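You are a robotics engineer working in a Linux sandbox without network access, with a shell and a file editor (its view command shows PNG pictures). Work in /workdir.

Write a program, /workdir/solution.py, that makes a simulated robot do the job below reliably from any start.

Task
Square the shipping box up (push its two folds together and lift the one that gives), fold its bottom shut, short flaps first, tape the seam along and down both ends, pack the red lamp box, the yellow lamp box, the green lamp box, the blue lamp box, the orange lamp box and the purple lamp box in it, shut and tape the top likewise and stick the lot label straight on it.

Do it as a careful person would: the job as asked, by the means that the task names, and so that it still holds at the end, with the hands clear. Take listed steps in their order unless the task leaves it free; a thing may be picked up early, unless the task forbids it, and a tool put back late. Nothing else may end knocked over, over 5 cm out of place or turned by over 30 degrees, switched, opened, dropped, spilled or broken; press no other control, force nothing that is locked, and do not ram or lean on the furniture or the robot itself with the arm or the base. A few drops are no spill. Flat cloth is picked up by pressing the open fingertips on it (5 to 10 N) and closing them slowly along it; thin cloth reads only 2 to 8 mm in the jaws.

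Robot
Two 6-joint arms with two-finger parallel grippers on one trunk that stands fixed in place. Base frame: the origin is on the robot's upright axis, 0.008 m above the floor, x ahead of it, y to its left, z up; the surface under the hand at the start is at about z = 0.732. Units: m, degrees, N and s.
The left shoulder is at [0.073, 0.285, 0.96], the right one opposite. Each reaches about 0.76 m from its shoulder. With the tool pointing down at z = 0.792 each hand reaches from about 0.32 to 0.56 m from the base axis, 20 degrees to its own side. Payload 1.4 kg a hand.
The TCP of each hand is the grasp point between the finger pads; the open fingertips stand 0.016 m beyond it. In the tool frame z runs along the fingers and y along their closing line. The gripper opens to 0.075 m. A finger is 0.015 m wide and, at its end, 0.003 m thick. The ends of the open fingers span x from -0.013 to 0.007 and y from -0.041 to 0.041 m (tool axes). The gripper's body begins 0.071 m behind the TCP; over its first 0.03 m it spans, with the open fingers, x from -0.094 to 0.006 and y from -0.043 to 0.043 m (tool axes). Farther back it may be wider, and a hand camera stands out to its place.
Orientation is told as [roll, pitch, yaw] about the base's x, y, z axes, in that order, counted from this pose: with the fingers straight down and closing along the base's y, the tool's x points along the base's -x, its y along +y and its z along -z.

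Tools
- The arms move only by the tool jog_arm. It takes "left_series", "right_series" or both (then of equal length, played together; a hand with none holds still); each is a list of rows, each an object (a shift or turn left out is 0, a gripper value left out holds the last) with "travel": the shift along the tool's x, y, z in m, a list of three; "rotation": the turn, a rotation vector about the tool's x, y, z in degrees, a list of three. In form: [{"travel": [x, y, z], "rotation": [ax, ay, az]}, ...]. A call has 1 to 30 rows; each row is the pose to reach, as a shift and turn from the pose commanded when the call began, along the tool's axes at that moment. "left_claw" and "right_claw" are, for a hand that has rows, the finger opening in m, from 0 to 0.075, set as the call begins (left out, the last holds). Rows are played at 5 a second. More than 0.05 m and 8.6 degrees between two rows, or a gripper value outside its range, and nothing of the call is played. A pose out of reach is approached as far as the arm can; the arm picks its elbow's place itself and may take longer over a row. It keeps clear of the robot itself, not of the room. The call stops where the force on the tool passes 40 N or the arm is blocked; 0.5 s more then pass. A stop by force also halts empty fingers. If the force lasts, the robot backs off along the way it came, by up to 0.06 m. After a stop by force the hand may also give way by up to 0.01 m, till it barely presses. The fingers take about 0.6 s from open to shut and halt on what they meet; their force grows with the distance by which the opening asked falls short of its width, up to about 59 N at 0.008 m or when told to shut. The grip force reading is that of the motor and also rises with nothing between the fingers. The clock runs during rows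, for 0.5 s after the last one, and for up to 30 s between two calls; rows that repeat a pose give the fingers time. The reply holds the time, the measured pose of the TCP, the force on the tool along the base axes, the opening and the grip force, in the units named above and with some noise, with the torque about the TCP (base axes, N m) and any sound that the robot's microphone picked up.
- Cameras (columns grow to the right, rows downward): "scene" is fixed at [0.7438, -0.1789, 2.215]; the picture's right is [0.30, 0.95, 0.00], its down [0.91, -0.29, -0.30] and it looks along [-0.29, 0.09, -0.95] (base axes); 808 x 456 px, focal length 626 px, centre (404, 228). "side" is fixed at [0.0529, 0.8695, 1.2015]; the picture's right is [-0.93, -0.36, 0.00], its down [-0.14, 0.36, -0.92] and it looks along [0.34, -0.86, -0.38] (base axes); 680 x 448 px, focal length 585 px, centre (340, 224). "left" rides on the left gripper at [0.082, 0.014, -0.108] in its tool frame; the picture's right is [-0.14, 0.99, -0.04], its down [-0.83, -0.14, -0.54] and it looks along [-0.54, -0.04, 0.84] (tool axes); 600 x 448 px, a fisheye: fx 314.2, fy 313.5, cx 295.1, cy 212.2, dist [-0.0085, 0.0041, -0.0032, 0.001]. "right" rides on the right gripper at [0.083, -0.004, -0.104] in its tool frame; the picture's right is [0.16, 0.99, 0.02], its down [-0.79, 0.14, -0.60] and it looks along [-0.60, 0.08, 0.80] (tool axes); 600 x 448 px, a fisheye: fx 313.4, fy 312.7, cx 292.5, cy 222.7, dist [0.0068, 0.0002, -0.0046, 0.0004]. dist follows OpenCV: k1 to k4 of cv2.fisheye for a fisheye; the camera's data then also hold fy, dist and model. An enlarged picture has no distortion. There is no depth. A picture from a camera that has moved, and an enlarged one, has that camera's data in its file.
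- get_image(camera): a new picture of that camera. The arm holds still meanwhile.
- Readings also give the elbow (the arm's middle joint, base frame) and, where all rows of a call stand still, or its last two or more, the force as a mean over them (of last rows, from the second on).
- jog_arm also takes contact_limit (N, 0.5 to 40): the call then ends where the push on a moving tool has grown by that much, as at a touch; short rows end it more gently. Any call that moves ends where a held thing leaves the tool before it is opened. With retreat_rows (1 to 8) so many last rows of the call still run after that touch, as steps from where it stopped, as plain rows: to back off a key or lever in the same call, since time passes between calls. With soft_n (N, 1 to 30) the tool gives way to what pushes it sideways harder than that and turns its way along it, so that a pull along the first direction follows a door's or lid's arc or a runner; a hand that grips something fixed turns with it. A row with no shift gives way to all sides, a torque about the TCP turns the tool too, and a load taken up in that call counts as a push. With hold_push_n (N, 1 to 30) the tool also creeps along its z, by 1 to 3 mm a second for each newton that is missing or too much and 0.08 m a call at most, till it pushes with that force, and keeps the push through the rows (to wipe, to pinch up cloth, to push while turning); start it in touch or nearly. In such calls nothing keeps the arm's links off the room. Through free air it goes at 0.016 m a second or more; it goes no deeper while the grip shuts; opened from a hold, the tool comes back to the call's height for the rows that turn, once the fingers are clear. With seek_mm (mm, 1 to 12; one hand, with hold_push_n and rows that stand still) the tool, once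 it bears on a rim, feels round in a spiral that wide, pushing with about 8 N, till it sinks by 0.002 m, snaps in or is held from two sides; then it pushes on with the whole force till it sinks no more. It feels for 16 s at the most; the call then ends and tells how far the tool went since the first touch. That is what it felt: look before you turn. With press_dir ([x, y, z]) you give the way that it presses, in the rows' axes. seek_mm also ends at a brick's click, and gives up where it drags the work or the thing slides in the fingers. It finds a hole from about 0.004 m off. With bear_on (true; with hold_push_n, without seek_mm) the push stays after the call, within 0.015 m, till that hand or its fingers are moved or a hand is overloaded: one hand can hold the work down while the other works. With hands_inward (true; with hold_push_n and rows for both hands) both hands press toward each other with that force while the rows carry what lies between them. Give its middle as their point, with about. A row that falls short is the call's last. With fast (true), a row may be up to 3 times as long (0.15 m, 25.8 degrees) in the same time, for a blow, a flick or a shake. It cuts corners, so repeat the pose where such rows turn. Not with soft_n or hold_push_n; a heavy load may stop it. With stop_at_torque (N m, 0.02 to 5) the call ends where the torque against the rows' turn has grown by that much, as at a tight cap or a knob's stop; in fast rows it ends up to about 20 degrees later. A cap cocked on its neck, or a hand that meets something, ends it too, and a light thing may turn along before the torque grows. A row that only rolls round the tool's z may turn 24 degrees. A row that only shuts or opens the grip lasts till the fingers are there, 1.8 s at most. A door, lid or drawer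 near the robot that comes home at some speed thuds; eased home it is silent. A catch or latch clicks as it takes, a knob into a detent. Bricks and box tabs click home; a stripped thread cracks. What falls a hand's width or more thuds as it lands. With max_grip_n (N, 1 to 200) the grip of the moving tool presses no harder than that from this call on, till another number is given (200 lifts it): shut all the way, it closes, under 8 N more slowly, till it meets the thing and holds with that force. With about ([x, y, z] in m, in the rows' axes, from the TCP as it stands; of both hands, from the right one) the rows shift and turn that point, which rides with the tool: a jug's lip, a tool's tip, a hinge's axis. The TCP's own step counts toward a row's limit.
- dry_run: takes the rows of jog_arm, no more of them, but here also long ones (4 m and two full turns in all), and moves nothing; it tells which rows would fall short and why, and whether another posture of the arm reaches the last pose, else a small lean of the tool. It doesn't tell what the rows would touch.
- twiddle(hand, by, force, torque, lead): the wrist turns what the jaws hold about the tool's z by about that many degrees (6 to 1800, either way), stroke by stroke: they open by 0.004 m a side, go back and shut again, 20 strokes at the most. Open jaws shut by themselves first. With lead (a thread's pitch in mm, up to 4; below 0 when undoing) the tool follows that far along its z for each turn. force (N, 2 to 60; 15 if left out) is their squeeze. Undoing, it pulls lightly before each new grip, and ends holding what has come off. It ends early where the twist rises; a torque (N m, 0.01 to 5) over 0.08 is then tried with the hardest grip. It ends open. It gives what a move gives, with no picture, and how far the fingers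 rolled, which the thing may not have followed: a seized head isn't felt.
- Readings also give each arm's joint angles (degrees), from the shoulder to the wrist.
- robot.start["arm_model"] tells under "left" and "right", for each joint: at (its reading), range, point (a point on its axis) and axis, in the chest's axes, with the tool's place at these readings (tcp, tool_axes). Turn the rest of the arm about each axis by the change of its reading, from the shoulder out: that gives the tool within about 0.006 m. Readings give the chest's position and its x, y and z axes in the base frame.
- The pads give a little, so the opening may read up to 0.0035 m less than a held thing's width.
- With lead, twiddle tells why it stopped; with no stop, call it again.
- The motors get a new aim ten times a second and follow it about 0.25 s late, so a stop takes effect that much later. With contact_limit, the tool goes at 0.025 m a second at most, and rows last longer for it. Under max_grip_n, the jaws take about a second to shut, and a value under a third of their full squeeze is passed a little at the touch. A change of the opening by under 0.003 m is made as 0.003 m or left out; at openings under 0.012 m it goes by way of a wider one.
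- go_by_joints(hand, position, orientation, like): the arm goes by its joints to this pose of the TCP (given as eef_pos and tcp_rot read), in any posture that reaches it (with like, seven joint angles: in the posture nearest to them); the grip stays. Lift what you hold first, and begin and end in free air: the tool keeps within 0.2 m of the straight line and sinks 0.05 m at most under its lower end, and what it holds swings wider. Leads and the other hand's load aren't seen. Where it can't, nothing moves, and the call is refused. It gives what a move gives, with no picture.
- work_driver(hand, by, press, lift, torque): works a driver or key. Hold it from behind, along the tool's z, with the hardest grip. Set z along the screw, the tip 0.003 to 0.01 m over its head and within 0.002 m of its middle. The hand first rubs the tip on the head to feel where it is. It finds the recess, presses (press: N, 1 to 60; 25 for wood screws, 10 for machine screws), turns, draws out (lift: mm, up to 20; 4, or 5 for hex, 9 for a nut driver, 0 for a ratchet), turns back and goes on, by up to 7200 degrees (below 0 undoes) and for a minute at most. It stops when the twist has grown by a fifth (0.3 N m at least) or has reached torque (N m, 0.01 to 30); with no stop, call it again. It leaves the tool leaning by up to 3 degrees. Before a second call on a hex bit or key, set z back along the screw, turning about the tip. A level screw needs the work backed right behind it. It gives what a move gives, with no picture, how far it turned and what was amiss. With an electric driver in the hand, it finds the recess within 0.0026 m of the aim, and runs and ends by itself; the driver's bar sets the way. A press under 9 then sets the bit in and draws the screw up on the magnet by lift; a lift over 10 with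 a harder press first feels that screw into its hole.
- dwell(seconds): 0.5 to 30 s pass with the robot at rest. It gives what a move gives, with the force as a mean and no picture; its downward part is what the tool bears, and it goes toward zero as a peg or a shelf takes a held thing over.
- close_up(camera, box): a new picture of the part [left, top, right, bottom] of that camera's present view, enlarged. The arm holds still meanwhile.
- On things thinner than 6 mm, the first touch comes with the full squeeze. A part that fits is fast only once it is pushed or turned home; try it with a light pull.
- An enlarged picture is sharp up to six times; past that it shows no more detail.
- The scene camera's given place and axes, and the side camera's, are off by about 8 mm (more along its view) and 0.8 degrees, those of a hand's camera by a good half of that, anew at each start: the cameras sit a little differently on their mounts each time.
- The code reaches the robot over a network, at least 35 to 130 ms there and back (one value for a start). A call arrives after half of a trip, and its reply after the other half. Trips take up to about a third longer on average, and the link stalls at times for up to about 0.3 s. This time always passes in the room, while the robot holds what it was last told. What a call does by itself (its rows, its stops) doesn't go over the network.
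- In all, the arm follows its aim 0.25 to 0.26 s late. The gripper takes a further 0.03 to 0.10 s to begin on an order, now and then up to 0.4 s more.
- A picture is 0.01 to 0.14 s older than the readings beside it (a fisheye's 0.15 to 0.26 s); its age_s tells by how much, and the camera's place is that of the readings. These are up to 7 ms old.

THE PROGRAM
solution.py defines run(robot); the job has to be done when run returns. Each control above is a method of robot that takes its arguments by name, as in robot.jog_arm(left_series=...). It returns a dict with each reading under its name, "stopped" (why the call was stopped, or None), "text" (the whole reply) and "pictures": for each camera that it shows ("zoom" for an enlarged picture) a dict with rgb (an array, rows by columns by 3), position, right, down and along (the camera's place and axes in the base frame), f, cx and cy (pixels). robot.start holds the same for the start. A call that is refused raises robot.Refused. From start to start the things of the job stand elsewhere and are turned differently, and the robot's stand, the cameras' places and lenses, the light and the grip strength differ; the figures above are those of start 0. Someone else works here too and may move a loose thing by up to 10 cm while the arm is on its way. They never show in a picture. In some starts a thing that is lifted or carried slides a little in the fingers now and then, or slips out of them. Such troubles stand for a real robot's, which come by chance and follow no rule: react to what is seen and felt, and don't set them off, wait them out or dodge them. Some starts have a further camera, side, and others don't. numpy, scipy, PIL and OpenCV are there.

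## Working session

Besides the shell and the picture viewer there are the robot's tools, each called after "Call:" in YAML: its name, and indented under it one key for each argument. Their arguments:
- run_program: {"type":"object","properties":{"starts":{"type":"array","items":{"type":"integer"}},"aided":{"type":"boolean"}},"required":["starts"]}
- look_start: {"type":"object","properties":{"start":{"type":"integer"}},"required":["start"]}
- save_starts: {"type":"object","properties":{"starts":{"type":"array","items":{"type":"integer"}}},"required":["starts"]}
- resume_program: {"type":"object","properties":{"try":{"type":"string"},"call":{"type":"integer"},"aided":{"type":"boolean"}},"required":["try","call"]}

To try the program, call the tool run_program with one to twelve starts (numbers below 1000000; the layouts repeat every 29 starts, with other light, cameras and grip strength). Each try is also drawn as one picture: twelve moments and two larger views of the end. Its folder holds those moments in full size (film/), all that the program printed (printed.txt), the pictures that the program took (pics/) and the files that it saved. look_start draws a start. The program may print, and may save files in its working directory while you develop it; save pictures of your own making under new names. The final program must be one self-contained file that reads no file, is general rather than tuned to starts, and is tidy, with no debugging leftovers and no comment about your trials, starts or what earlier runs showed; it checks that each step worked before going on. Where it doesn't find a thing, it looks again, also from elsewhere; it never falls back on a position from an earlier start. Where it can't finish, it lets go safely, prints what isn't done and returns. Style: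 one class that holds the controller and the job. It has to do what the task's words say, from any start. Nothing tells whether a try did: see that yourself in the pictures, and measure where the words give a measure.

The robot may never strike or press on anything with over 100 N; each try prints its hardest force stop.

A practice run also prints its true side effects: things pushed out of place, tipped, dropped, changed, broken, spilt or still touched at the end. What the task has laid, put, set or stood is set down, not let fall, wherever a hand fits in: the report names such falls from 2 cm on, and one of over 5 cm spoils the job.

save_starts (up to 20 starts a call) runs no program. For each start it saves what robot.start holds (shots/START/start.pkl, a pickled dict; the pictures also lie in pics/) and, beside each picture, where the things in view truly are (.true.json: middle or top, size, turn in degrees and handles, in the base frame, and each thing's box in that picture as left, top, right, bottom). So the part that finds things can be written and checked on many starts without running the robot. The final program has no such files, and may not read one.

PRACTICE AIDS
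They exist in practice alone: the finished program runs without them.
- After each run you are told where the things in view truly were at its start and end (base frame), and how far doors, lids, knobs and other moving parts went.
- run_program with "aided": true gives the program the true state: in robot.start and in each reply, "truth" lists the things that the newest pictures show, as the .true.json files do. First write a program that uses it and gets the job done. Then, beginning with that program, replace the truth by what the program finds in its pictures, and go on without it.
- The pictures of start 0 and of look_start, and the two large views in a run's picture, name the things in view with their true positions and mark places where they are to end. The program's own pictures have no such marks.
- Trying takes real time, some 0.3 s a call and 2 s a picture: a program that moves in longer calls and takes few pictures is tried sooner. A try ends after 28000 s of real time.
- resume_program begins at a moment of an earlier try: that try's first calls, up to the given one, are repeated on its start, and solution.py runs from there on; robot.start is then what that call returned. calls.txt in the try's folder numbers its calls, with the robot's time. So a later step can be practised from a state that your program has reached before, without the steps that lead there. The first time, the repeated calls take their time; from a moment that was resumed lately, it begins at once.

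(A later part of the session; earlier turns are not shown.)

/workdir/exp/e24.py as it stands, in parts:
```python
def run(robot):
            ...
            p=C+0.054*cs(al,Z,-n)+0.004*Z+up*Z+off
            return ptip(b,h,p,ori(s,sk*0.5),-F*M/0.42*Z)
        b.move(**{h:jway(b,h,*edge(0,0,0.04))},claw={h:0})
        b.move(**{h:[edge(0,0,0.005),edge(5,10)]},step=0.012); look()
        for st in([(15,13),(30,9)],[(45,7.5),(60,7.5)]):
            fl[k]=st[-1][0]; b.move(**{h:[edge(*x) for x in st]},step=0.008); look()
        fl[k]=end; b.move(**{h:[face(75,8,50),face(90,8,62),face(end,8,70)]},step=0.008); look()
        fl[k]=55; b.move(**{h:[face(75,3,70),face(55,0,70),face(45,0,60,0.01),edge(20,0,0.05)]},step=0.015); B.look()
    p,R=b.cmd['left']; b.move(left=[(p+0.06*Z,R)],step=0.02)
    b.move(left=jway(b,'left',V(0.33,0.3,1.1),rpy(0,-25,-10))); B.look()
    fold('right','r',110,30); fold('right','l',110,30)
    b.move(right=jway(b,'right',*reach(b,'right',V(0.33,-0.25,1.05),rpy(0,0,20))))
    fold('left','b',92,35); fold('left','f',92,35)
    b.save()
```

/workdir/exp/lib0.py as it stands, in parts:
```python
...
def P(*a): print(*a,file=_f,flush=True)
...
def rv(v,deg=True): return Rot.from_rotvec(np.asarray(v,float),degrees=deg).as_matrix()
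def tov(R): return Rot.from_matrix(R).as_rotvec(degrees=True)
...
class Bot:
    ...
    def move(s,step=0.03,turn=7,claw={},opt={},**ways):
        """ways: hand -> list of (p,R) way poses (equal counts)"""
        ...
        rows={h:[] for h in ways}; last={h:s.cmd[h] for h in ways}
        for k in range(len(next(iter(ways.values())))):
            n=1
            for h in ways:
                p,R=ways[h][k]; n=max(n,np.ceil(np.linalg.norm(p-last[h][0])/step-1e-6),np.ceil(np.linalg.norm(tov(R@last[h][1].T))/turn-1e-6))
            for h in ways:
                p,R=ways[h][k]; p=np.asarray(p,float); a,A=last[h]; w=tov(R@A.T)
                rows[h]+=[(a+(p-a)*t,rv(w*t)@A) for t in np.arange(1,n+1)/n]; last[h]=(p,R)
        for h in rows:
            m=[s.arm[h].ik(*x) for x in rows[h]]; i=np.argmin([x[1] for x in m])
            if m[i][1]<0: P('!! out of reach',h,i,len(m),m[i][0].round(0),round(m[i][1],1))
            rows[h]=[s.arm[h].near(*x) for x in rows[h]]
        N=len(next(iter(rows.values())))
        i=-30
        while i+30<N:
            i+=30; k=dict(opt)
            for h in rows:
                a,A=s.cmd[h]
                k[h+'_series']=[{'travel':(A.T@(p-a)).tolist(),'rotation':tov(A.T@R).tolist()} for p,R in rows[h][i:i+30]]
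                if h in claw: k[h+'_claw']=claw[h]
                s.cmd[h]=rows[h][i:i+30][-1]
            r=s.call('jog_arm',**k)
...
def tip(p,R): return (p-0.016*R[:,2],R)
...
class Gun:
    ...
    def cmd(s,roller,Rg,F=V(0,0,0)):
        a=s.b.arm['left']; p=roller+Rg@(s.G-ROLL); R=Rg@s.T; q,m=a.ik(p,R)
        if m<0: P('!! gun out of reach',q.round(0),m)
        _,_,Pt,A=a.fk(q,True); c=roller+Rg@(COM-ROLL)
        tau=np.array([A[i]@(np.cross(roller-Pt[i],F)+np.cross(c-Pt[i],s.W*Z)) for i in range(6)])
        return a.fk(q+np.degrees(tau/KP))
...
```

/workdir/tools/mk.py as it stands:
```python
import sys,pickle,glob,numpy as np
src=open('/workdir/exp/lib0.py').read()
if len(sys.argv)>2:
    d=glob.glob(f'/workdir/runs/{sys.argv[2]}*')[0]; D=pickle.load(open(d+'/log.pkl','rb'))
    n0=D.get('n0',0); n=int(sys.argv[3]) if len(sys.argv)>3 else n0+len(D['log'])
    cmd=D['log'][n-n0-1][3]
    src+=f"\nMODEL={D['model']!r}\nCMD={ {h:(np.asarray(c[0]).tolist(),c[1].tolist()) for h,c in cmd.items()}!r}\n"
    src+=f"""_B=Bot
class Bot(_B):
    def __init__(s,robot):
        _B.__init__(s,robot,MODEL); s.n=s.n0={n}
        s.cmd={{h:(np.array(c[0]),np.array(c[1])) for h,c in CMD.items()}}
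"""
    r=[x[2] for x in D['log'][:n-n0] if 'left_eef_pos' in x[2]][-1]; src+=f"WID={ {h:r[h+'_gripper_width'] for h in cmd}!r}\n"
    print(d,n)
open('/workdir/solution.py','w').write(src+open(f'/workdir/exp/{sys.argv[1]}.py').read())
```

View /workdir/view/a.png

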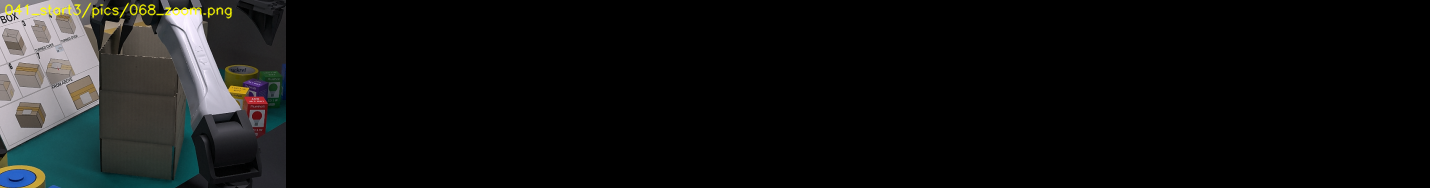

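```bash
cd /workdir; python3 - <<'E'
s=open('exp/lib0.py').read()
s=s.replace("""        N=len(next(iter(rows.values())))
        i=-30""","""        for h in rows:
            x=[s.cmd[h]]+rows[h]
            if any(np.linalg.norm(a[0]-c[0])>0.048 or np.linalg.norm(tov(a[1]@c[1].T))>8.4 for a,c in zip(x,x[1:])): return s.move(0.045,8,claw,opt,**rows)
        N=len(next(iter(rows.values())))
        i=-30""")
open('exp/lib0.py','w').write(s)
s=open('tools/mk.py').read()
s=s.replace(".py').read())\n",""".py').read()+'''
_run=run
def run(robot):
    try: _run(robot)
    except SystemError as e: P('ABORT',e)
''')
""") if '_run=run' not in s else s
open('tools/mk.py','w').write(s)
s=open('exp/e24.py').read()
s=s.replace("b.move(left=[(p+0.06*Z,R)],step=0.02)","t=p+0.016*R[:,2]; b.move(left=[tip(t+0.06*Z,rv(B.a*-25)@R)],step=0.02)")
open('exp/e24.py','w').write(s)
E
python3 tools/mk.py e24 022 54; tail -5 solution.py; python3 tools/dry.py 3 | head -3; cat /tmp/dry/out.txt
```

```text
/workdir/runs/022_start3 54

_run=run
def run(robot):
    try: _run(robot)
    except SystemError as e: P('ABORT',e)
!! out of reach left 0 4 [ 27.  51.  14.  99.  81. -26.] -29.3
!! out of reach left 0 5 [ 28.  51.  14.  97.  83. -26.] -19.4
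!! out of reach left 0 6 [ 28.  52.  14.  97.  84. -26.] -19.2
!! out of reach left 0 7 [ 28.  52.  14.  97.  84. -26.] -19.2
!! out of reach left 0 8 [ 29.  52.  14.  97.  85. -26.] -19.1
!! out of reach left 0 9 [ 29.  52.  14.  97.  85. -26.] -19.1
!! out of reach left 0 10 [ 29.  52.  14.  97.  85. -26.] -19.1
!! out of reach left 0 11 [ 29.  52.  14.  97.  85. -26.] -19.1
!! out of reach left 0 12 [ 29.  52.  14.  97.  85. -26.] -19.1
!! out of reach left 0 13 [ 29.  52.  14.  97.  85. -26.] -19.1
!! out of reach left 0 14 [ 29.  52.  14.  97.  85. -26.] -19.1
!! out of reach left 0 15 [ 29.  52.  14.  97.  85. -26.] -19.1
!! out of reach left 0 16 [ 29.  52.  14.  97.  85. -26.] -19.1
!! out of reach left 0 17 [ 29.  52.  14.  97.  85. -26.] -19.1
!! out of reach left 0 18 [ 29.  52.  14.  97.  85. -26.] -19.1
!! out of reach left 0 19 [ 29.  52.  14.  97.  85. -26.] -19.1
!! out of reach left 0 20 [ 29.  52.  14.  97.  85. -26.] -19.1
!! out of reach left 0 21 [ 29.  52.  14.  97.  85. -26.] -19.1
!! out of reach left 0 22 [ 29.  52.  14.  97.  85. -26.] -19.1
!! out of reach left 0 23 [ 29.  52.  14.  97.  85. -26.] -19.1
!! out of reach left 0 24 [ 29.  52.  14.  97.  85. -26.] -19.1
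!! out of reach left 0 25 [ 29.  52.  14.  97.  85. -26.] -19.1
!! out of reach left 0 26 [ 29.  52.  14.  97.  85. -26.] -19.1
!! out of reach left 0 27 [ 29.  52.  14.  97.  85. -26.] -19.1
!! out of reach left 0 28 [ 29.  52.  14.  97.  85. -26.] -19.1
!! out of reach left 0 29 [ 29.  52.  14.  97.  85. -26.] -19.1
!! out of reach left 0 30 [ 29.  52.  14.  97.  85. -26.] -19.1
!! out of reach left 0 31 [ 29.  52.  14.  97.  85. -26.] -19.1
!! out of reach left 0 32 [ 29.  52.  14.  97.  85. -26.] -19.1
!! out of reach left 0 33 [ 29.  52.  14.  97.  85. -26.] -19.1
!! out of reach left 0 34 [ 29.  52.  14.  97.  85. -26.] -19.1
!! out of reach left 0 35 [ 29.  52.  14.  97.  85. -26.] -19.1
!! out of reach left 0 36 [ 29.  52.  14.  97.  85. -26.] -19.1
!! out of reach left 0 37 [ 29.  52.  14.  97.  85. -26.] -19.1
!! out of reach left 0 38 [ 29.  52.  14.  97.  85. -26.] -19.1
!! out of reach left 0 39 [ 29.  52.  14.  97.  85. -26.] -19.1
!! out of reach left 0 40 [ 29.  52.  14.  97.  85. -26.] -19.1
!! out of reach left 0 41 [ 29.  52.  14.  97.  85. -26.] -19.1
!! out of reach left 0 42 [ 29.  52.  14.  97.  85. -26.] -19.1
!! out of reach left 0 43 [ 29.  52.  14.  97.  85. -26.] -19.1
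!! out of reach left 0 44 [ 29.  52.  14.  97.  85. -26.] -19.1
!! out of reach left 0 45 [ 29.  52.  14.  97.  85. -26.] -19.1
!! out of reach left 0 46 [ 29.  52.  14.  97.  85. -26.] -19.1
!! out of reach left 0 47 [ 29.  52.  14.  97.  85. -26.] -19.1
!! out of reach left 0 48 [ 29.  52.  14.  97.  85. -26.] -19.1
!! out of reach left 0 49 [ 29.  52.  14.  97.  85. -26.] -19.1
!! out of reach left 0 50 [ 29.  52.  14.  97.  85. -26.] -19.1
!! out of reach left 0 51 [ 29.  52.  14.  97.  85. -26.] -19.1
!! out of reach left 0 52 [ 29.  52.  14.  97.  85. -26.] -19.1
!! out of reach left 0 53 [ 29.  52.  14.  97.  85. -26.] -19.1
!! out of reach left 0 54 [ 29.  52.  14.  97.  85. -26.] -19.1
!! out of reach left 0 55 [ 29.  52.  14.  97.  85. -26.] -19.1
!! out of reach left 0 56 [ 29.  52.  14.  97.  85. -26.] -19.1
!! out of reach left 0 57 [ 29.  52.  14.  97.  85. -26.] -19.1
!! out of reach left 0 58 [ 29.  52.  14.  97.  85. -26.] -19.1
!! out of reach left 0 59 [ 29.  52.  14.  97.  85. -26.] -19.1
!! out of reach left 0 60 [ 29.  52.  14.  97.  85. -26.] -19.1
!! out of reach left 0 61 [ 29.  52.  14.  97.  85. -26.] -19.1
!! out of reach left 0 62 [ 29.  52.  14.  97.  85. -26.] -19.1
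!! out of reach left 0 63 [ 29.  52.  14.  97.  85. -26.] -19.1
!! out of reach left 0 64 [ 29.  52.  14.  97.  85. -26.] -19.1
!! out of reach left 0 65 [ 29.  52.  14.  97.  85. -26.] -19.1
!! out of reach left 0 66 [ 29.  52.  14.  97.  85. -26.] -19.1
!! out of reach left 0 67 [ 29.  52.  14.  97.  85. -26.] -19.1
!! out of reach left 0 68 [ 29.  52.  14.  97.  85. -26.] -19.1
!! out of reach left 0 69 [ 29.  52.  14.  97.  85. -26.] -19.1
!! out of reach left 0 70 [ 29.  52.  14.  97.  85. -26.] -19.1
!! out of reach left 0 71 [ 29.  52.  14.  97.  85. -26.] -19.1
!! out of reach left 0 72 [ 29.  52.  14.  97.  85. -26.] -19.1
!! out of reach left 0 73 [ 29.  52.  14.  97.  85. -26.] -19.1
!! out of reach left 0 74 [ 29.  52.  14.  97.  85. -26.] -19.1
!! out of reach left 0 75 [ 29.  52.  14.  97.  85. -26.] -19.1
!! out of reach left 0 76 [ 29.  52.  14.  97.  85. -26.] -19.1
!! out of reach left 0 77 [ 29.  52.  14.  97.  85. -26.] -19.1
!! out of reach left 0 78 [ 29.  52.  14.  97.  85. -26.] -19.1
!! out of reach left 0 79 [ 29.  52.  14.  97.  85. -26.] -19.1
!! out of reach left 0 80 [ 29.  52.  14.  97.  85. -26.] -19.1
!! out of reach left 0 81 [ 29.  52.  14.  97.  85. -26.] -19.1
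!! out of reach left 0 82 [ 29.  52.  14.  97.  85. -26.] -19.1
!! out of reach left 0 83 [ 29.  52.  14.  97.  85. -26.] -19.1
!! out of reach left 0 84 [ 29.  52.  14.  97.  85. -26.] -19.1
!! out of reach left 0 85 [ 29.  52.  14.  97.  85. -26.] -19.1
!! out of reach left 0 86 [ 29.  52.  14.  97.  85. -26.] -19.1
!! out of reach left 0 87 [ 29.  52.  14.  97.  85. -26.] -19.1
!! out of reach left 0 88 [ 29.  52.  14.  97.  85. -26.] -19.1
!! out of reach left 0 89 [ 29.  52.  14.  97.  85. -26.] -19.1
!! out of reach left 0 90 [ 29.  52.  14.  97.  85. -26.] -19.1
!! out of reach left 0 91 [ 29.  52.  14.  97.  85. -26.] -19.1
!! out of reach left 0 92 [ 29.  52.  14.  97.  85. -26.] -19.1
!! out of reach left 0 93 [ 29.  52.  14.  97.  85. -26.] -19.1
!! out of reach left 0 94 [ 29.  52.  14.  97.  85. -26.] -19.1
!! out of reach left 0 95 [ 29.  52.  14.  97.  85. -26.] -19.1
!! out of reach left 0 96 [ 29.  52.  14.  97.  85. -26.] -19.1
!! out of reach left 0 97 [ 29.  52.  14.  97.  85. -26.] -19.1
!! out of reach left 0 98 [ 29.  52.  14.  97.  85. -26.] -19.1
!! out of reach left 0 99 [ 29.  52.  14.  97.  85. -26.] -19.1
!! out of reach left 0 100 [ 29.  52.  14.  97.  85. -26.] -19.1
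!! out of reach left 0 101 [ 29.  52.  14.  97.  85. -26.] -19.1
!! out of reach left 0 102 [ 29.  52.  14.  97.  85. -26.] -19.1
!! out of reach left 0 103 [ 29.  52.  14.  97.  85. -26.] -19.1
!! out of reach left 0 104 [ 29.  52.  14.  97.  85. -26.] -19.1
!! out of reach left 0 105 [ 29.  52.  14.  97.  85. -26.] -19.1
!! out of reach left 0 106 [ 29.  52.  14.  97.  85. -26.] -19.1
!! out of reach left 0 107 [ 29.  52.  14.  97.  85. -26.] -19.1
!! out of reach left 0 108 [ 29.  52.  14.  97.  85. -26.] -19.1
!! out of reach left 0 109 [ 29.  52.  14.  97.  85. -26.] -19.1
!! out of reach left 0 110 [ 29.  52.  14.  97.  85. -26.] -19.1
!! out of reach left 0 111 [ 29.  52.  14.  97.  85. -26.] -19.1
!! out of reach left 0 112 [ 29.  52.  14.  97.  85. -26.] -19.1
!! out of reach left 0 113 [ 29.  52.  14.  97.  85. -26.] -19.1
!! out of reach left 0 114 [ 29.  52.  14.  97.  85. -26.] -19.1
!! out of reach left 0 115 [ 29.  52.  14.  97.  85. -26.] -19.1
!! out of reach left 0 116 [ 29.  52.  14.  97.  85. -26.] -19.1
!! out of reach left 0 117 [ 29.  52.  14.  97.  85. -26.] -19.1
!! out of reach left 0 118 [ 29.  52.  14.  97.  85. -26.] -19.1
!! out of reach left 0 119 [ 29.  52.  14.  97.  85. -26.] -19.1
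!! out of reach left 0 120 [ 29.  52.  14.  97.  85. -26.] -19.1
!! out of reach left 0 121 [ 29.  52.  14.  97.  85. -26.] -19.1
!! out of reach left 0 122 [ 29.  52.  14.  97.  85. -26.] -19.1
!! out of reach left 0 123 [ 29.  52.  14.  97.  85. -26.] -19.1
!! out of reach left 0 124 [ 29.  52.  14.  97.  85. -26.] -19.1
!! out of reach left 0 125 [ 29.  52.  14.  97.  85. -26.] -19.1
!! out of reach left 0 126 [ 29.  52.  14.  97.  85. -26.] -19.1
!! out of reach left 0 127 [ 29.  52.  14.  97.  85. -26.] -19.1
!! out of reach left 0 128 [ 29.  52.  14.  97.  85. -26.] -19.1
!! out of reach left 0 129 [ 29.  52.  14.  97.  85. -26.] -19.1
!! out of reach left 0 130 [ 29.  52.  14.  97.  85. -26.] -19.1
!! out of reach left 0 131 [ 29.  52.  14.  97.  85. -26.] -19.1
!! out of reach left 0 132 [ 29.  52.  14.  97.  85. -26.] -19.1
!! out of reach left 0 133 [ 29.  52.  14.  97.  85. -26.] -19.1
!! out of reach left 0 134 [ 29.  52.  14.  97.  85. -26.] -19.1
!! out of reach left 0 135 [ 29.  52.  14.  97.  85. -26.] -19.1
!! out of reach left 0 136 [ 29.  52.  14.  97.  85. -26.] -19.1
!! out of reach left 0 137 [ 29.  52.  14.  97.  85. -26.] -19.1
!! out of reach left 0 138 [ 29.  52.  14.  97.  85. -26.] -19.1
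!! out of reach left 0 139 [ 29.  52.  14.  97.  85. -26.] -19.1
!! out of reach left 0 140 [ 29.  52.  14.  97.  85. -26.] -19.1
!! out of reach left 0 141 [ 29.  52.  14.  97.  85. -26.] -19.1
!! out of reach left 0 142 [ 29.  52.  14.  97.  85. -26.] -19.1
!! out of reach left 0 143 [ 29.  52.  14.  97.  85. -26.] -19.1
!! out of reach left 0 144 [ 29.  52.  14.  97.  85. -26.] -19.1
!! out of reach left 0 145 [ 29.  52.  14.  97.  85. -26.] -19.1
!! out of reach left 0 146 [ 29.  52.  14.  97.  85. -26.] -19.1
!! out of reach left 0 147 [ 29.  52.  14.  97.  85. -26.] -19.1
!! out of reach left 0 148 [ 29.  52.  14.  97.  85. -26.] -19.1
!! out of reach left 0 149 [ 29.  52.  14.  97.  85. -26.] -19.1
!! out of reach left 0 150 [ 29.  52.  14.  97.  85. -26.] -19.1
!! out of reach left 0 151 [ 29.  52.  14.  97.  85. -26.] -19.1
!! out of reach left 0 152 [ 29.  52.  14.  97.  85. -26.] -19.1
!! out of reach left 0 153 [ 29.  52.  14.  97.  85. -26.] -19.1
!! out of reach left 0 154 [ 29.  52.  14.  97.  85. -26.] -19.1
!! out of reach left 0 155 [ 29.  52.  14.  97.  85. -26.] -19.1
!! out of reach left 0 156 [ 29.  52.  14.  97.  85. -26.] -19.1
!! out of reach left 0 157 [ 29.  52.  14.  97.  85. -26.] -19.1
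!! out of reach left 0 158 [ 29.  52.  14.  97.  85. -26.] -19.1
!! out of reach left 0 159 [ 29.  52.  14.  97.  85. -26.] -19.1
!! out of reach left 0 160 [ 29.  52.  14.  97.  85. -26.] -19.1
!! out of reach left 0 161 [ 29.  52.  14.  97.  85. -26.] -19.1
!! out of reach left 0 162 [ 29.  52.  14.  97.  85. -26.] -19.1
!! out of reach left 0 163 [ 29.  52.  14.  97.  85. -26.] -19.1
!! out of reach left 0 164 [ 29.  52.  14.  97.  85. -26.] -19.1
!! out of reach left 0 165 [ 29.  52.  14.  97.  85. -26.] -19.1
!! out of reach left 0 166 [ 29.  52.  14.  97.  85. -26.] -19.1
!! out of reach left 0 167 [ 29.  52.  14.  97.  85. -26.] -19.1
!! out of reach left 0 168 [ 29.  52.  14.  97.  85. -26.] -19.1
!! out of reach left 0 169 [ 29.  52.  14.  97.  85. -26.] -19.1
!! out of reach left 0 170 [ 29.  52.  14.  97.  85. -26.] -19.1
!! out of reach left 0 171 [ 29.  52.  14.  97.  85. -26.] -19.1
!! out of reach left 0 172 [ 29.  52.  14.  97.  85. -26.] -19.1
!! out of reach left 0 173 [ 29.  52.  14.  97.  85. -26.] -19.1
!! out of reach left 0 174 [ 29.  52.  14.  97.  85. -26.] -19.1
!! out of reach left 0 175 [ 29.  52.  14.  97.  85. -26.] -19.1
!! out of reach left 0 176 [ 29.  52.  14.  97.  85. -26.] -19.1
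!! out of reach left 0 177 [ 29.  52.  14.  97.  85. -26.] -19.1
!! out of reach left 0 178 [ 29.  52.  14.  97.  85. -26.] -19.1
!! out of reach left 0 179 [ 29.  52.  14.  97.  85. -26.] -19.1
!! out of reach left 0 180 [ 29.  52.  14.  97.  85. -26.] -19.1
!! out of reach left 0 181 [ 29.  52.  14.  97.  85. -26.] -19.1
!! out of reach left 0 182 [ 29.  52.  14.  97.  85. -26.] -19.1
!! out of reach left 0 183 [ 29.  52.  14.  97.  85. -26.] -19.1
< truncated lines 187-806 >
...ch left 0 803 [ 29.  52.  14.  97.  85. -26.] -19.1
!! out of reach left 0 804 [ 29.  52.  14.  97.  85. -26.] -19.1
!! out of reach left 0 805 [ 29.  52.  14.  97.  85. -26.] -19.1
!! out of reach left 0 806 [ 29.  52.  14.  97.  85. -26.] -19.1
!! out of reach left 0 807 [ 29.  52.  14.  97.  85. -26.] -19.1
!! out of reach left 0 808 [ 29.  52.  14.  97.  85. -26.] -19.1
!! out of reach left 0 809 [ 29.  52.  14.  97.  85. -26.] -19.1
!! out of reach left 0 810 [ 29.  52.  14.  97.  85. -26.] -19.1
!! out of reach left 0 811 [ 29.  52.  14.  97.  85. -26.] -19.1
!! out of reach left 0 812 [ 29.  52.  14.  97.  85. -26.] -19.1
!! out of reach left 0 813 [ 29.  52.  14.  97.  85. -26.] -19.1
!! out of reach left 0 814 [ 29.  52.  14.  97.  85. -26.] -19.1
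!! out of reach left 0 815 [ 29.  52.  14.  97.  85. -26.] -19.1
!! out of reach left 0 816 [ 29.  52.  14.  97.  85. -26.] -19.1
!! out of reach left 0 817 [ 29.  52.  14.  97.  85. -26.] -19.1
!! out of reach left 0 818 [ 29.  52.  14.  97.  85. -26.] -19.1
!! out of reach left 0 819 [ 29.  52.  14.  97.  85. -26.] -19.1
!! out of reach left 0 820 [ 29.  52.  14.  97.  85. -26.] -19.1
!! out of reach left 0 821 [ 29.  52.  14.  97.  85. -26.] -19.1
!! out of reach left 0 822 [ 29.  52.  14.  97.  85. -26.] -19.1
!! out of reach left 0 823 [ 29.  52.  14.  97.  85. -26.] -19.1
!! out of reach left 0 824 [ 29.  52.  14.  97.  85. -26.] -19.1
!! out of reach left 0 825 [ 29.  52.  14.  97.  85. -26.] -19.1
!! out of reach left 0 826 [ 29.  52.  14.  97.  85. -26.] -19.1
!! out of reach left 0 827 [ 29.  52.  14.  97.  85. -26.] -19.1
!! out of reach left 0 828 [ 29.  52.  14.  97.  85. -26.] -19.1
!! out of reach left 0 829 [ 29.  52.  14.  97.  85. -26.] -19.1
!! out of reach left 0 830 [ 29.  52.  14.  97.  85. -26.] -19.1
!! out of reach left 0 831 [ 29.  52.  14.  97.  85. -26.] -19.1
!! out of reach left 0 832 [ 29.  52.  14.  97.  85. -26.] -19.1
!! out of reach left 0 833 [ 29.  52.  14.  97.  85. -26.] -19.1
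!! out of reach left 0 834 [ 29.  52.  14.  97.  85. -26.] -19.1
!! out of reach left 0 835 [ 29.  52.  14.  97.  85. -26.] -19.1
!! out of reach left 0 836 [ 29.  52.  14.  97.  85. -26.] -19.1
!! out of reach left 0 837 [ 29.  52.  14.  97.  85. -26.] -19.1
!! out of reach left 0 838 [ 29.  52.  14.  97.  85. -26.] -19.1
!! out of reach left 0 839 [ 29.  52.  14.  97.  85. -26.] -19.1
!! out of reach left 0 840 [ 29.  52.  14.  97.  85. -26.] -19.1
!! out of reach left 0 841 [ 29.  52.  14.  97.  85. -26.] -19.1
!! out of reach left 0 842 [ 29.  52.  14.  97.  85. -26.] -19.1
!! out of reach left 0 843 [ 29.  52.  14.  97.  85. -26.] -19.1
!! out of reach left 0 844 [ 29.  52.  14.  97.  85. -26.] -19.1
!! out of reach left 0 845 [ 29.  52.  14.  97.  85. -26.] -19.1
!! out of reach left 0 846 [ 29.  52.  14.  97.  85. -26.] -19.1
!! out of reach left 0 847 [ 29.  52.  14.  97.  85. -26.] -19.1
!! out of reach left 0 848 [ 29.  52.  14.  97.  85. -26.] -19.1
!! out of reach left 0 849 [ 29.  52.  14.  97.  85. -26.] -19.1
!! out of reach left 0 850 [ 29.  52.  14.  97.  85. -26.] -19.1
!! out of reach left 0 851 [ 29.  52.  14.  97.  85. -26.] -19.1
!! out of reach left 0 852 [ 29.  52.  14.  97.  85. -26.] -19.1
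!! out of reach left 0 853 [ 29.  52.  14.  97.  85. -26.] -19.1
!! out of reach left 0 854 [ 29.  52.  14.  97.  85. -26.] -19.1
!! out of reach left 0 855 [ 29.  52.  14.  97.  85. -26.] -19.1
!! out of reach left 0 856 [ 29.  52.  14.  97.  85. -26.] -19.1
!! out of reach left 0 857 [ 29.  52.  14.  97.  85. -26.] -19.1
!! out of reach left 0 858 [ 29.  52.  14.  97.  85. -26.] -19.1
!! out of reach left 0 859 [ 29.  52.  14.  97.  85. -26.] -19.1
!! out of reach left 0 860 [ 29.  52.  14.  97.  85. -26.] -19.1
!! out of reach left 0 861 [ 29.  52.  14.  97.  85. -26.] -19.1
!! out of reach left 0 862 [ 29.  52.  14.  97.  85. -26.] -19.1
!! out of reach left 0 863 [ 29.  52.  14.  97.  85. -26.] -19.1
!! out of reach left 0 864 [ 29.  52.  14.  97.  85. -26.] -19.1
!! out of reach left 0 865 [ 29.  52.  14.  97.  85. -26.] -19.1
!! out of reach left 0 866 [ 29.  52.  14.  97.  85. -26.] -19.1
!! out of reach left 0 867 [ 29.  52.  14.  97.  85. -26.] -19.1
!! out of reach left 0 868 [ 29.  52.  14.  97.  85. -26.] -19.1
!! out of reach left 0 869 [ 29.  52.  14.  97.  85. -26.] -19.1
!! out of reach left 0 870 [ 29.  52.  14.  97.  85. -26.] -19.1
!! out of reach left 0 871 [ 29.  52.  14.  97.  85. -26.] -19.1
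!! out of reach left 0 872 [ 29.  52.  14.  97.  85. -26.] -19.1
!! out of reach left 0 873 [ 29.  52.  14.  97.  85. -26.] -19.1
!! out of reach left 0 874 [ 29.  52.  14.  97.  85. -26.] -19.1
!! out of reach left 0 875 [ 29.  52.  14.  97.  85. -26.] -19.1
!! out of reach left 0 876 [ 29.  52.  14.  97.  85. -26.] -19.1
!! out of reach left 0 877 [ 29.  52.  14.  97.  85. -26.] -19.1
!! out of reach left 0 878 [ 29.  52.  14.  97.  85. -26.] -19.1
!! out of reach left 0 879 [ 29.  52.  14.  97.  85. -26.] -19.1
!! out of reach left 0 880 [ 29.  52.  14.  97.  85. -26.] -19.1
!! out of reach left 0 881 [ 29.  52.  14.  97.  85. -26.] -19.1
!! out of reach left 0 882 [ 29.  52.  14.  97.  85. -26.] -19.1
!! out of reach left 0 883 [ 29.  52.  14.  97.  85. -26.] -19.1
!! out of reach left 0 884 [ 29.  52.  14.  97.  85. -26.] -19.1
!! out of reach left 0 885 [ 29.  52.  14.  97.  85. -26.] -19.1
!! out of reach left 0 886 [ 29.  52.  14.  97.  85. -26.] -19.1
!! out of reach left 0 887 [ 29.  52.  14.  97.  85. -26.] -19.1
!! out of reach left 0 888 [ 29.  52.  14.  97.  85. -26.] -19.1
!! out of reach left 0 889 [ 29.  52.  14.  97.  85. -26.] -19.1
!! out of reach left 0 890 [ 29.  52.  14.  97.  85. -26.] -19.1
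!! out of reach left 0 891 [ 29.  52.  14.  97.  85. -26.] -19.1
!! out of reach left 0 892 [ 29.  52.  14.  97.  85. -26.] -19.1
!! out of reach left 0 893 [ 29.  52.  14.  97.  85. -26.] -19.1
!! out of reach left 0 894 [ 29.  52.  14.  97.  85. -26.] -19.1
!! out of reach left 0 895 [ 29.  52.  14.  97.  85. -26.] -19.1
!! out of reach left 0 896 [ 29.  52.  14.  97.  85. -26.] -19.1
!! out of reach left 0 897 [ 29.  52.  14.  97.  85. -26.] -19.1
!! out of reach left 0 898 [ 29.  52.  14.  97.  85. -26.] -19.1
!! out of reach left 0 899 [ 29.  52.  14.  97.  85. -26.] -19.1
!! out of reach left 0 900 [ 29.  52.  14.  97.  85. -26.] -19.1
!! out of reach left 0 901 [ 29.  52.  14.  97.  85. -26.] -19.1
!! out of reach left 0 902 [ 29.  52.  14.  97.  85. -26.] -19.1
!! out of reach left 0 903 [ 29.  52.  14.  97.  85. -26.] -19.1
!! out of reach left 0 904 [ 29.  52.  14.  97.  85. -26.] -19.1
!! out of reach left 0 905 [ 29.  52.  14.  97.  85. -26.] -19.1
!! out of reach left 0 906 [ 29.  52.  14.  97.  85. -26.] -19.1
!! out of reach left 0 907 [ 29.  52.  14.  97.  85. -26.] -19.1
!! out of reach left 0 908 [ 29.  52.  14.  97.  85. -26.] -19.1
!! out of reach left 0 909 [ 29.  52.  14.  97.  85. -26.] -19.1
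!! out of reach left 0 910 [ 29.  52.  14.  97.  85. -26.] -19.1
!! out of reach left 0 911 [ 29.  52.  14.  97.  85. -26.] -19.1
!! out of reach left 0 912 [ 29.  52.  14.  97.  85. -26.] -19.1
!! out of reach left 0 913 [ 29.  52.  14.  97.  85. -26.] -19.1
!! out of reach left 0 914 [ 29.  52.  14.  97.  85. -26.] -19.1
!! out of reach left 0 915 [ 29.  52.  14.  97.  85. -26.] -19.1
!! out of reach left 0 916 [ 29.  52.  14.  97.  85. -26.] -19.1
!! out of reach left 0 917 [ 29.  52.  14.  97.  85. -26.] -19.1
!! out of reach left 0 918 [ 29.  52.  14.  97.  85. -26.] -19.1
!! out of reach left 0 919 [ 29.  52.  14.  97.  85. -26.] -19.1
!! out of reach left 0 920 [ 29.  52.  14.  97.  85. -26.] -19.1
!! out of reach left 0 921 [ 29.  52.  14.  97.  85. -26.] -19.1
!! out of reach left 0 922 [ 29.  52.  14.  97.  85. -26.] -19.1
!! out of reach left 0 923 [ 29.  52.  14.  97.  85. -26.] -19.1
!! out of reach left 0 924 [ 29.  52.  14.  97.  85. -26.] -19.1
!! out of reach left 0 925 [ 29.  52.  14.  97.  85. -26.] -19.1
!! out of reach left 0 926 [ 29.  52.  14.  97.  85. -26.] -19.1
!! out of reach left 0 927 [ 29.  52.  14.  97.  85. -26.] -19.1
!! out of reach left 0 928 [ 29.  52.  14.  97.  85. -26.] -19.1
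!! out of reach left 0 929 [ 29.  52.  14.  97.  85. -26.] -19.1
!! out of reach left 0 930 [ 29.  52.  14.  97.  85. -26.] -19.1
!! out of reach left 0 931 [ 29.  52.  14.  97.  85. -26.] -19.1
!! out of reach left 0 932 [ 29.  52.  14.  97.  85. -26.] -19.1
!! out of reach left 0 933 [ 29.  52.  14.  97.  85. -26.] -19.1
!! out of reach left 0 934 [ 29.  52.  14.  97.  85. -26.] -19.1
!! out of reach left 0 935 [ 29.  52.  14.  97.  85. -26.] -19.1
!! out of reach left 0 936 [ 29.  52.  14.  97.  85. -26.] -19.1
!! out of reach left 0 937 [ 29.  52.  14.  97.  85. -26.] -19.1
!! out of reach left 0 938 [ 29.  52.  14.  97.  85. -26.] -19.1
!! out of reach left 0 939 [ 29.  52.  14.  97.  85. -26.] -19.1
!! out of reach left 0 940 [ 29.  52.  14.  97.  85. -26.] -19.1
!! out of reach left 0 941 [ 29.  52.  14.  97.  85. -26.] -19.1
!! out of reach left 0 942 [ 29.  52.  14.  97.  85. -26.] -19.1
!! out of reach left 0 943 [ 29.  52.  14.  97.  85. -26.] -19.1
!! out of reach left 0 944 [ 29.  52.  14.  97.  85. -26.] -19.1
!! out of reach left 0 945 [ 29.  52.  14.  97.  85. -26.] -19.1
!! out of reach left 0 946 [ 29.  52.  14.  97.  85. -26.] -19.1
!! out of reach left 0 947 [ 29.  52.  14.  97.  85. -26.] -19.1
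!! out of reach left 0 948 [ 29.  52.  14.  97.  85. -26.] -19.1
!! out of reach left 0 949 [ 29.  52.  14.  97.  85. -26.] -19.1
!! out of reach left 0 950 [ 29.  52.  14.  97.  85. -26.] -19.1
!! out of reach left 0 951 [ 29.  52.  14.  97.  85. -26.] -19.1
!! out of reach left 0 952 [ 29.  52.  14.  97.  85. -26.] -19.1
!! out of reach left 0 953 [ 29.  52.  14.  97.  85. -26.] -19.1
!! out of reach left 0 954 [ 29.  52.  14.  97.  85. -26.] -19.1
!! out of reach left 0 955 [ 29.  52.  14.  97.  85. -26.] -19.1
!! out of reach left 0 956 [ 29.  52.  14.  97.  85. -26.] -19.1
!! out of reach left 0 957 [ 29.  52.  14.  97.  85. -26.] -19.1
!! out of reach left 0 958 [ 29.  52.  14.  97.  85. -26.] -19.1
!! out of reach left 0 959 [ 29.  52.  14.  97.  85. -26.] -19.1
!! out of reach left 0 960 [ 29.  52.  14.  97.  85. -26.] -19.1
!! out of reach left 0 961 [ 29.  52.  14.  97.  85. -26.] -19.1
!! out of reach left 0 962 [ 29.  52.  14.  97.  85. -26.] -19.1
!! out of reach left 0 963 [ 29.  52.  14.  97.  85. -26.] -19.1
!! out of reach left 0 964 [ 29.  52.  14.  97.  85. -26.] -19.1
!! out of reach left 0 965 [ 29.  52.  14.  97.  85. -26.] -19.1
!! out of reach left 0 966 [ 29.  52.  14.  97.  85. -26.] -19.1
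!! out of reach left 0 967 [ 29.  52.  14.  97.  85. -26.] -19.1
!! out of reach left 0 968 [ 29.  52.  14.  97.  85. -26.] -19.1
!! out of reach left 0 969 [ 29.  52.  14.  97.  85. -26.] -19.1
!! out of reach left 0 970 [ 29.  52.  14.  97.  85. -26.] -19.1
!! out of reach left 0 971 [ 29.  52.  14.  97.  85. -26.] -19.1
!! out of reach left 0 972 [ 29.  52.  14.  97.  85. -26.] -19.1
!! out of reach left 0 973 [ 29.  52.  14.  97.  85. -26.] -19.1
!! out of reach left 0 974 [ 29.  52.  14.  97.  85. -26.] -19.1
!! out of reach left 0 975 [ 29.  52.  14.  97.  85. -26.] -19.1
!! out of reach left 0 976 [ 29.  52.  14.  97.  85. -26.] -19.1
!! out of reach left 0 977 [ 29.  52.  14.  97.  85. -26.] -19.1
!! out of reach left 0 978 [ 29.  52.  14.  97.  85. -26.] -19.1
!! out of reach left 0 979 [ 29.  52.  14.  97.  85. -26.] -19.1
!! out of reach left 0 980 [ 29.  52.  14.  97.  85. -26.] -19.1
!! out of reach left 0 981 [ 29.  52.  14.  97.  85. -26.] -19.1
!! out of reach left 0 982 [ 29.  52.  14.  97.  85. -26.] -19.1Traceback (most recent call last):
  File "/workdir/tools/dry.py", line 34, in <module>
    F=Fake(); G['run'](F)
              ~~~~~~~~^^^
  File "/workdir/solution.py", line 278, in run
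    try: _run(robot)
         ~~~~^^^^^^^
  File "/workdir/solution.py", line 269, in run
    p,R=b.cmd['left']; t=p+0.016*R[:,2]; b.move(left=[tip(t+0.06*Z,rv(B.a*-25)@R)],step=0.02)
                                         ~~~~~~^^^^^^^^^^^^^^^^^^^^^^^^^^^^^^^^^^^^^^^^^^^^^^
  File "/workdir/solution.py", line 99, in move
    if any(np.linalg.norm(a[0]-c[0])>0.048 or np.linalg.norm(tov(a[1]@c[1].T))>8.4 for a,c in zip(x,x[1:])): return s.move(0.045,8,claw,opt,**rows)
                                                                                                                    ~~~~~~^^^^^^^^^^^^^^^^^^^^^^^^^
  File "/workdir/solution.py", line 99, in move
    if any(np.linalg.norm(a[0]-c[0])>0.048 or np.linalg.norm(tov(a[1]@c[1].T))>8.4 for a,c in zip(x,x[1:])): return s.move(0.045,8,claw,opt,**rows)
                                                                                                                    ~~~~~~^^^^^^^^^^^^^^^^^^^^^^^^^
  File "/workdir/solution.py", line 99, in move
    if any(np.linalg.norm(a[0]-c[0])>0.048 or np.linalg.norm(tov(a[1]@c[1].T))>8.4 for a,c in zip(x,x[1:])): return s.move(0.045,8,claw,opt,**rows)
                                                                                                                    ~~~~~~^^^^^^^^^^^^^^^^^^^^^^^^^
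  [Previous line repeated 975 more times]
  File "/workdir/solution.py", line 96, in move
    rows[h]=[s.arm[h].near(*x) for x in rows[h]]
             ~~~~~~~~~~~~~^^^^
  File "/workdir/solution.py", line 55, in near
    return s.fk(least_squares(f,np.clip(q,lo+.1,hi-.1),bounds=(lo,hi),max_nfev=25).x)
                ~~~~~~~~~~~~~^^^^^^^^^^^^^^^^^^^^^^^^^^^^^^^^^^^^^^^^^^^^^^^^^^^^^
    return func(*args, **kwargs)
    result = trf(vector_fun.fun, vector_fun.jac, x0, f0, J0, lb, ub, ftol, xtol,
                 gtol, max_nfev, x_scale, loss_function, tr_solver,
                 tr_options.copy(), verbose, callback=callback_wrapped)
    return trf_bounds(
        fun, jac, x0, f0, J0, lb, ub, ftol, xtol, gtol, max_nfev, x_scale,
        loss_function, tr_solver, tr_options, verbose, callback=callback)
    J = jac(x)
    self._update_jac()
    ~~~~~~~~~~~~~~~~^^
    self.J = self.jac_wrapped(xp_copy(self.x), f0=self.f)
             ~~~~~~~~~~~~~~~~^^^^^^^^^^^^^^^^^^^^^^^^^^^^
    J, dct = approx_derivative(
             ~~~~~~~~~~~~~~~~~^
        self.fun,
        ^^^^^^^^^
    ...<2 lines>...
        **self.finite_diff_options,
        ^^^^^^^^^^^^^^^^^^^^^^^^^^^
    )
    ^
    J, _nfev = _dense_difference(fun_wrapped, x0, f0, h,
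               ~~~~~~~~~~~~~~~~~^^^^^^^^^^^^^^^^^^^^^^^^
                             use_one_sided, method,
                             ^^^^^^^^^^^^^^^^^^^^^^
                             mf)
                             ^^^
    df = [f_eval - f0 for f_eval in f_evals]
                                    ^^^^^^^
    f = np.atleast_1d(self.fun(x, *self.args, **self.kwargs))
                      ~~~~~~~~^^^^^^^^^^^^^^^^^^^^^^^^^^^^^^
    return np.atleast_1d(self.fun(x))
                         ~~~~~~~~^^^
    return self.f(x, *self.args, **self.kwargs)
           ~~~~~~^^^^^^^^^^^^^^^^^^^^^^^^^^^^^^
  File "/workdir/solution.py", line 54, in f
    def f(q): a,A=s.fk(q); return np.r_[(a+0.016*A[:,2]-t)*1000,0.25*tov(A@R.T)]
                                                                     ~~~^^^^^^^
  File "/workdir/solution.py", line 9, in tov
    def tov(R): return Rot.from_matrix(R).as_rotvec(degrees=True)
                       ~~~~~~~~~~~~~~~^^^
  File "scipy/spatial/transform/_rotation.pyx", line 1151, in scipy.spatial.transform._rotation.Rotation.from_matrix
    if not (np.all(np.isfinite(atol)) and np.all(np.isfinite(rtol))):
            ~~~~~~^^^^^^^^^^^^^^^^^^^
    return _wrapreduction_any_all(a, np.logical_and, 'all', axis, out,
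                                  keepdims=keepdims, where=where)
    return reduction(axis=axis, out=out, **passkwargs)
RecursionError: maximum recursion depth exceeded
```

Call:
resume_program:
  try: "022_start3"
  call: 54
  aided: true

```text
start 3: the program crashed; ended at 78 s after 0 calls; force stops 0; side effects: none; picture: runs/042_start3/film.png
truly, at the start (base frame, m): shipping box middle [0.472, 0.069, 0.735], turned -88.0 degrees; red lamp box middle [0.316, -0.224, 0.777], turned 42.0 degrees; shipping box inside top [0.423, 0.068, 0.811], turned -88.0 degrees; yellow lamp box middle [0.383, -0.257, 0.777], turned -160.0 degrees; green lamp box middle [0.384, -0.418, 0.777], turned -133.0 degrees; blue lamp box middle [0.371, -0.509, 0.777], turned 38.0 degrees; orange lamp box middle [0.493, -0.281, 0.777], turned 177.0 degrees; purple lamp box middle [0.378, -0.332, 0.777], turned -2.0 degrees; lot label middle [0.499, 0.501, 0.808], turned -67.0 degrees; shipping box front bottom flap middle [0.379, 0.066, 0.735], turned to 0.0 degrees (shut 90.0, open 0.0); shipping box back bottom flap middle [0.383, -0.083, 0.744], turned to 0.0 degrees (shut 90.0, open 0.0); shipping box left bottom flap middle [0.382, 0.102, 0.741], turned to 0.0 degrees (shut 90.0, open 0.0); shipping box back wall middle [0.477, -0.081, 0.744], turned to 178.0 degrees (shut 90.0, open 0.0); shipping box left wall middle [0.471, 0.104, 0.741], turned to 2.0 degrees (shut 90.0, open 0.0); shipping box back top flap middle [0.57, -0.078, 0.744], turned to 0.0 degrees (shut 90.0, open 0.0); shipping box left top flap middle [0.561, 0.107, 0.741], turned to 0.0 degrees (shut 90.0, open 0.0)
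truly, at the end (base frame, m): shipping box middle [0.372, -0.009, 0.864], turned -59.0 degrees; red lamp box middle [0.316, -0.224, 0.777], turned 42.0 degrees; shipping box inside top [0.438, 0.03, 0.914], turned -59.0 degrees; yellow lamp box middle [0.383, -0.257, 0.777], turned -160.0 degrees; green lamp box middle [0.384, -0.418, 0.777], turned -133.0 degrees; blue lamp box middle [0.371, -0.509, 0.777], turned 38.0 degrees; orange lamp box middle [0.493, -0.281, 0.777], turned 177.0 degrees; purple lamp box middle [0.378, -0.332, 0.777], turned -2.0 degrees; lot label middle [0.499, 0.501, 0.808], turned -67.0 degrees; shipping box back bottom flap middle [0.507, 0.062, 0.958], turned to 0.5 degrees (shut 90.0, open 0.0); shipping box back wall middle [0.508, 0.063, 0.864], turned to 92.9 degrees (shut 90.0, open 0.0); shipping box right bottom flap middle [0.497, -0.07, 0.954], turned to -0.0 degrees (shut 90.0, open 0.0); shipping box left bottom flap middle [0.383, 0.123, 0.954], turned to -0.0 degrees (shut 90.0, open 0.0); shipping box front bottom flap middle [0.372, -0.009, 0.958], turned to 0.0 degrees (shut 90.0, open 0.0); shipping box right wall middle [0.497, -0.07, 0.864], turned to 87.1 degrees (shut 90.0, open 0.0); shipping box left wall middle [0.383, 0.123, 0.864], turned to 87.1 degrees (shut 90.0, open 0.0)
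truly, parts that move: shipping box front bottom flap turns from 90 (shut) to 0 (open) degrees: 0 at the start, 0 to 0 on the way, 0 at the end; shipping box back bottom flap turns from 90 (shut) to 0 (open) degrees: 0 at the start, 0 to 0.5 on the way, 0.5 at the end; shipping box left bottom flap turns from 90 (shut) to 0 (open) degrees: 0 at the start, 0 to 0 on the way, -0 at the end; shipping box back wall turns from 90 (shut) to 0 (open) degrees: 178 at the start, 92.9 to 178 on the way, 92.9 at the end; shipping box left wall turns from 90 (shut) to 0 (open) degrees: 2 at the start, 2 to 87.1 on the way, 87.1 at the end; shipping box back top flap turns from 90 (shut) to 0 (open) degrees: 0 at the start, 0 to 0 on the way, 0 at the end; shipping box left top flap turns from 90 (shut) to 0 (open) degrees: 0 at the start, 0 to 0 on the way, 0 at the end; shipping box right bottom flap turns from 90 (shut) to 0 (open) degrees: -0 at the start, -0 to -0 on the way, -0 at the end
^^^^^^^^^^^^^^^^^^
                             use_one_sided, method,
                             ^^^^^^^^^^^^^^^^^^^^^^
                             mf)
                             ^^^
    df = [f_eval - f0 for f_eval in f_evals]
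                                    ^^^^^^^
    f = np.atleast_1d(self.fun(x, *self.args, **self.kwargs))
                      ~~~~~~~~^^^^^^^^^^^^^^^^^^^^^^^^^^^^^^
    return np.atleast_1d(self.fun(x))
                         ~~~~~~~~^^^
    return self.f(x, *self.args, **self.kwargs)
           ~~~~~~^^^^^^^^^^^^^^^^^^^^^^^^^^^^^^
  File "solution.py", line 54, in f
    def f(q): a,A=s.fk(q); return np.r_[(a+0.016*A[:,2]-t)*1000,0.25*tov(A@R.T)]
                                                                     ~~~^^^^^^^
  File "solution.py", line 9, in tov
    def tov(R): return Rot.from_matrix(R).as_rotvec(degrees=True)
                       ~~~~~~~~~~~~~~~^^^
  File "scipy/spatial/transform/_rotation.pyx", line 1151, in scipy.spatial.transform._rotation.Rotation.from_matrix
    if not (np.all(np.isfinite(atol)) and np.all(np.isfinite(rtol))):
            ~~~~~~^^^^^^^^^^^^^^^^^^^
    return _wrapreduction_any_all(a, np.logical_and, 'all', axis, out,
                                  keepdims=keepdims, where=where)
    return reduction(axis=axis, out=out, **passkwargs)
RecursionError: maximum recursion depth exceeded
```

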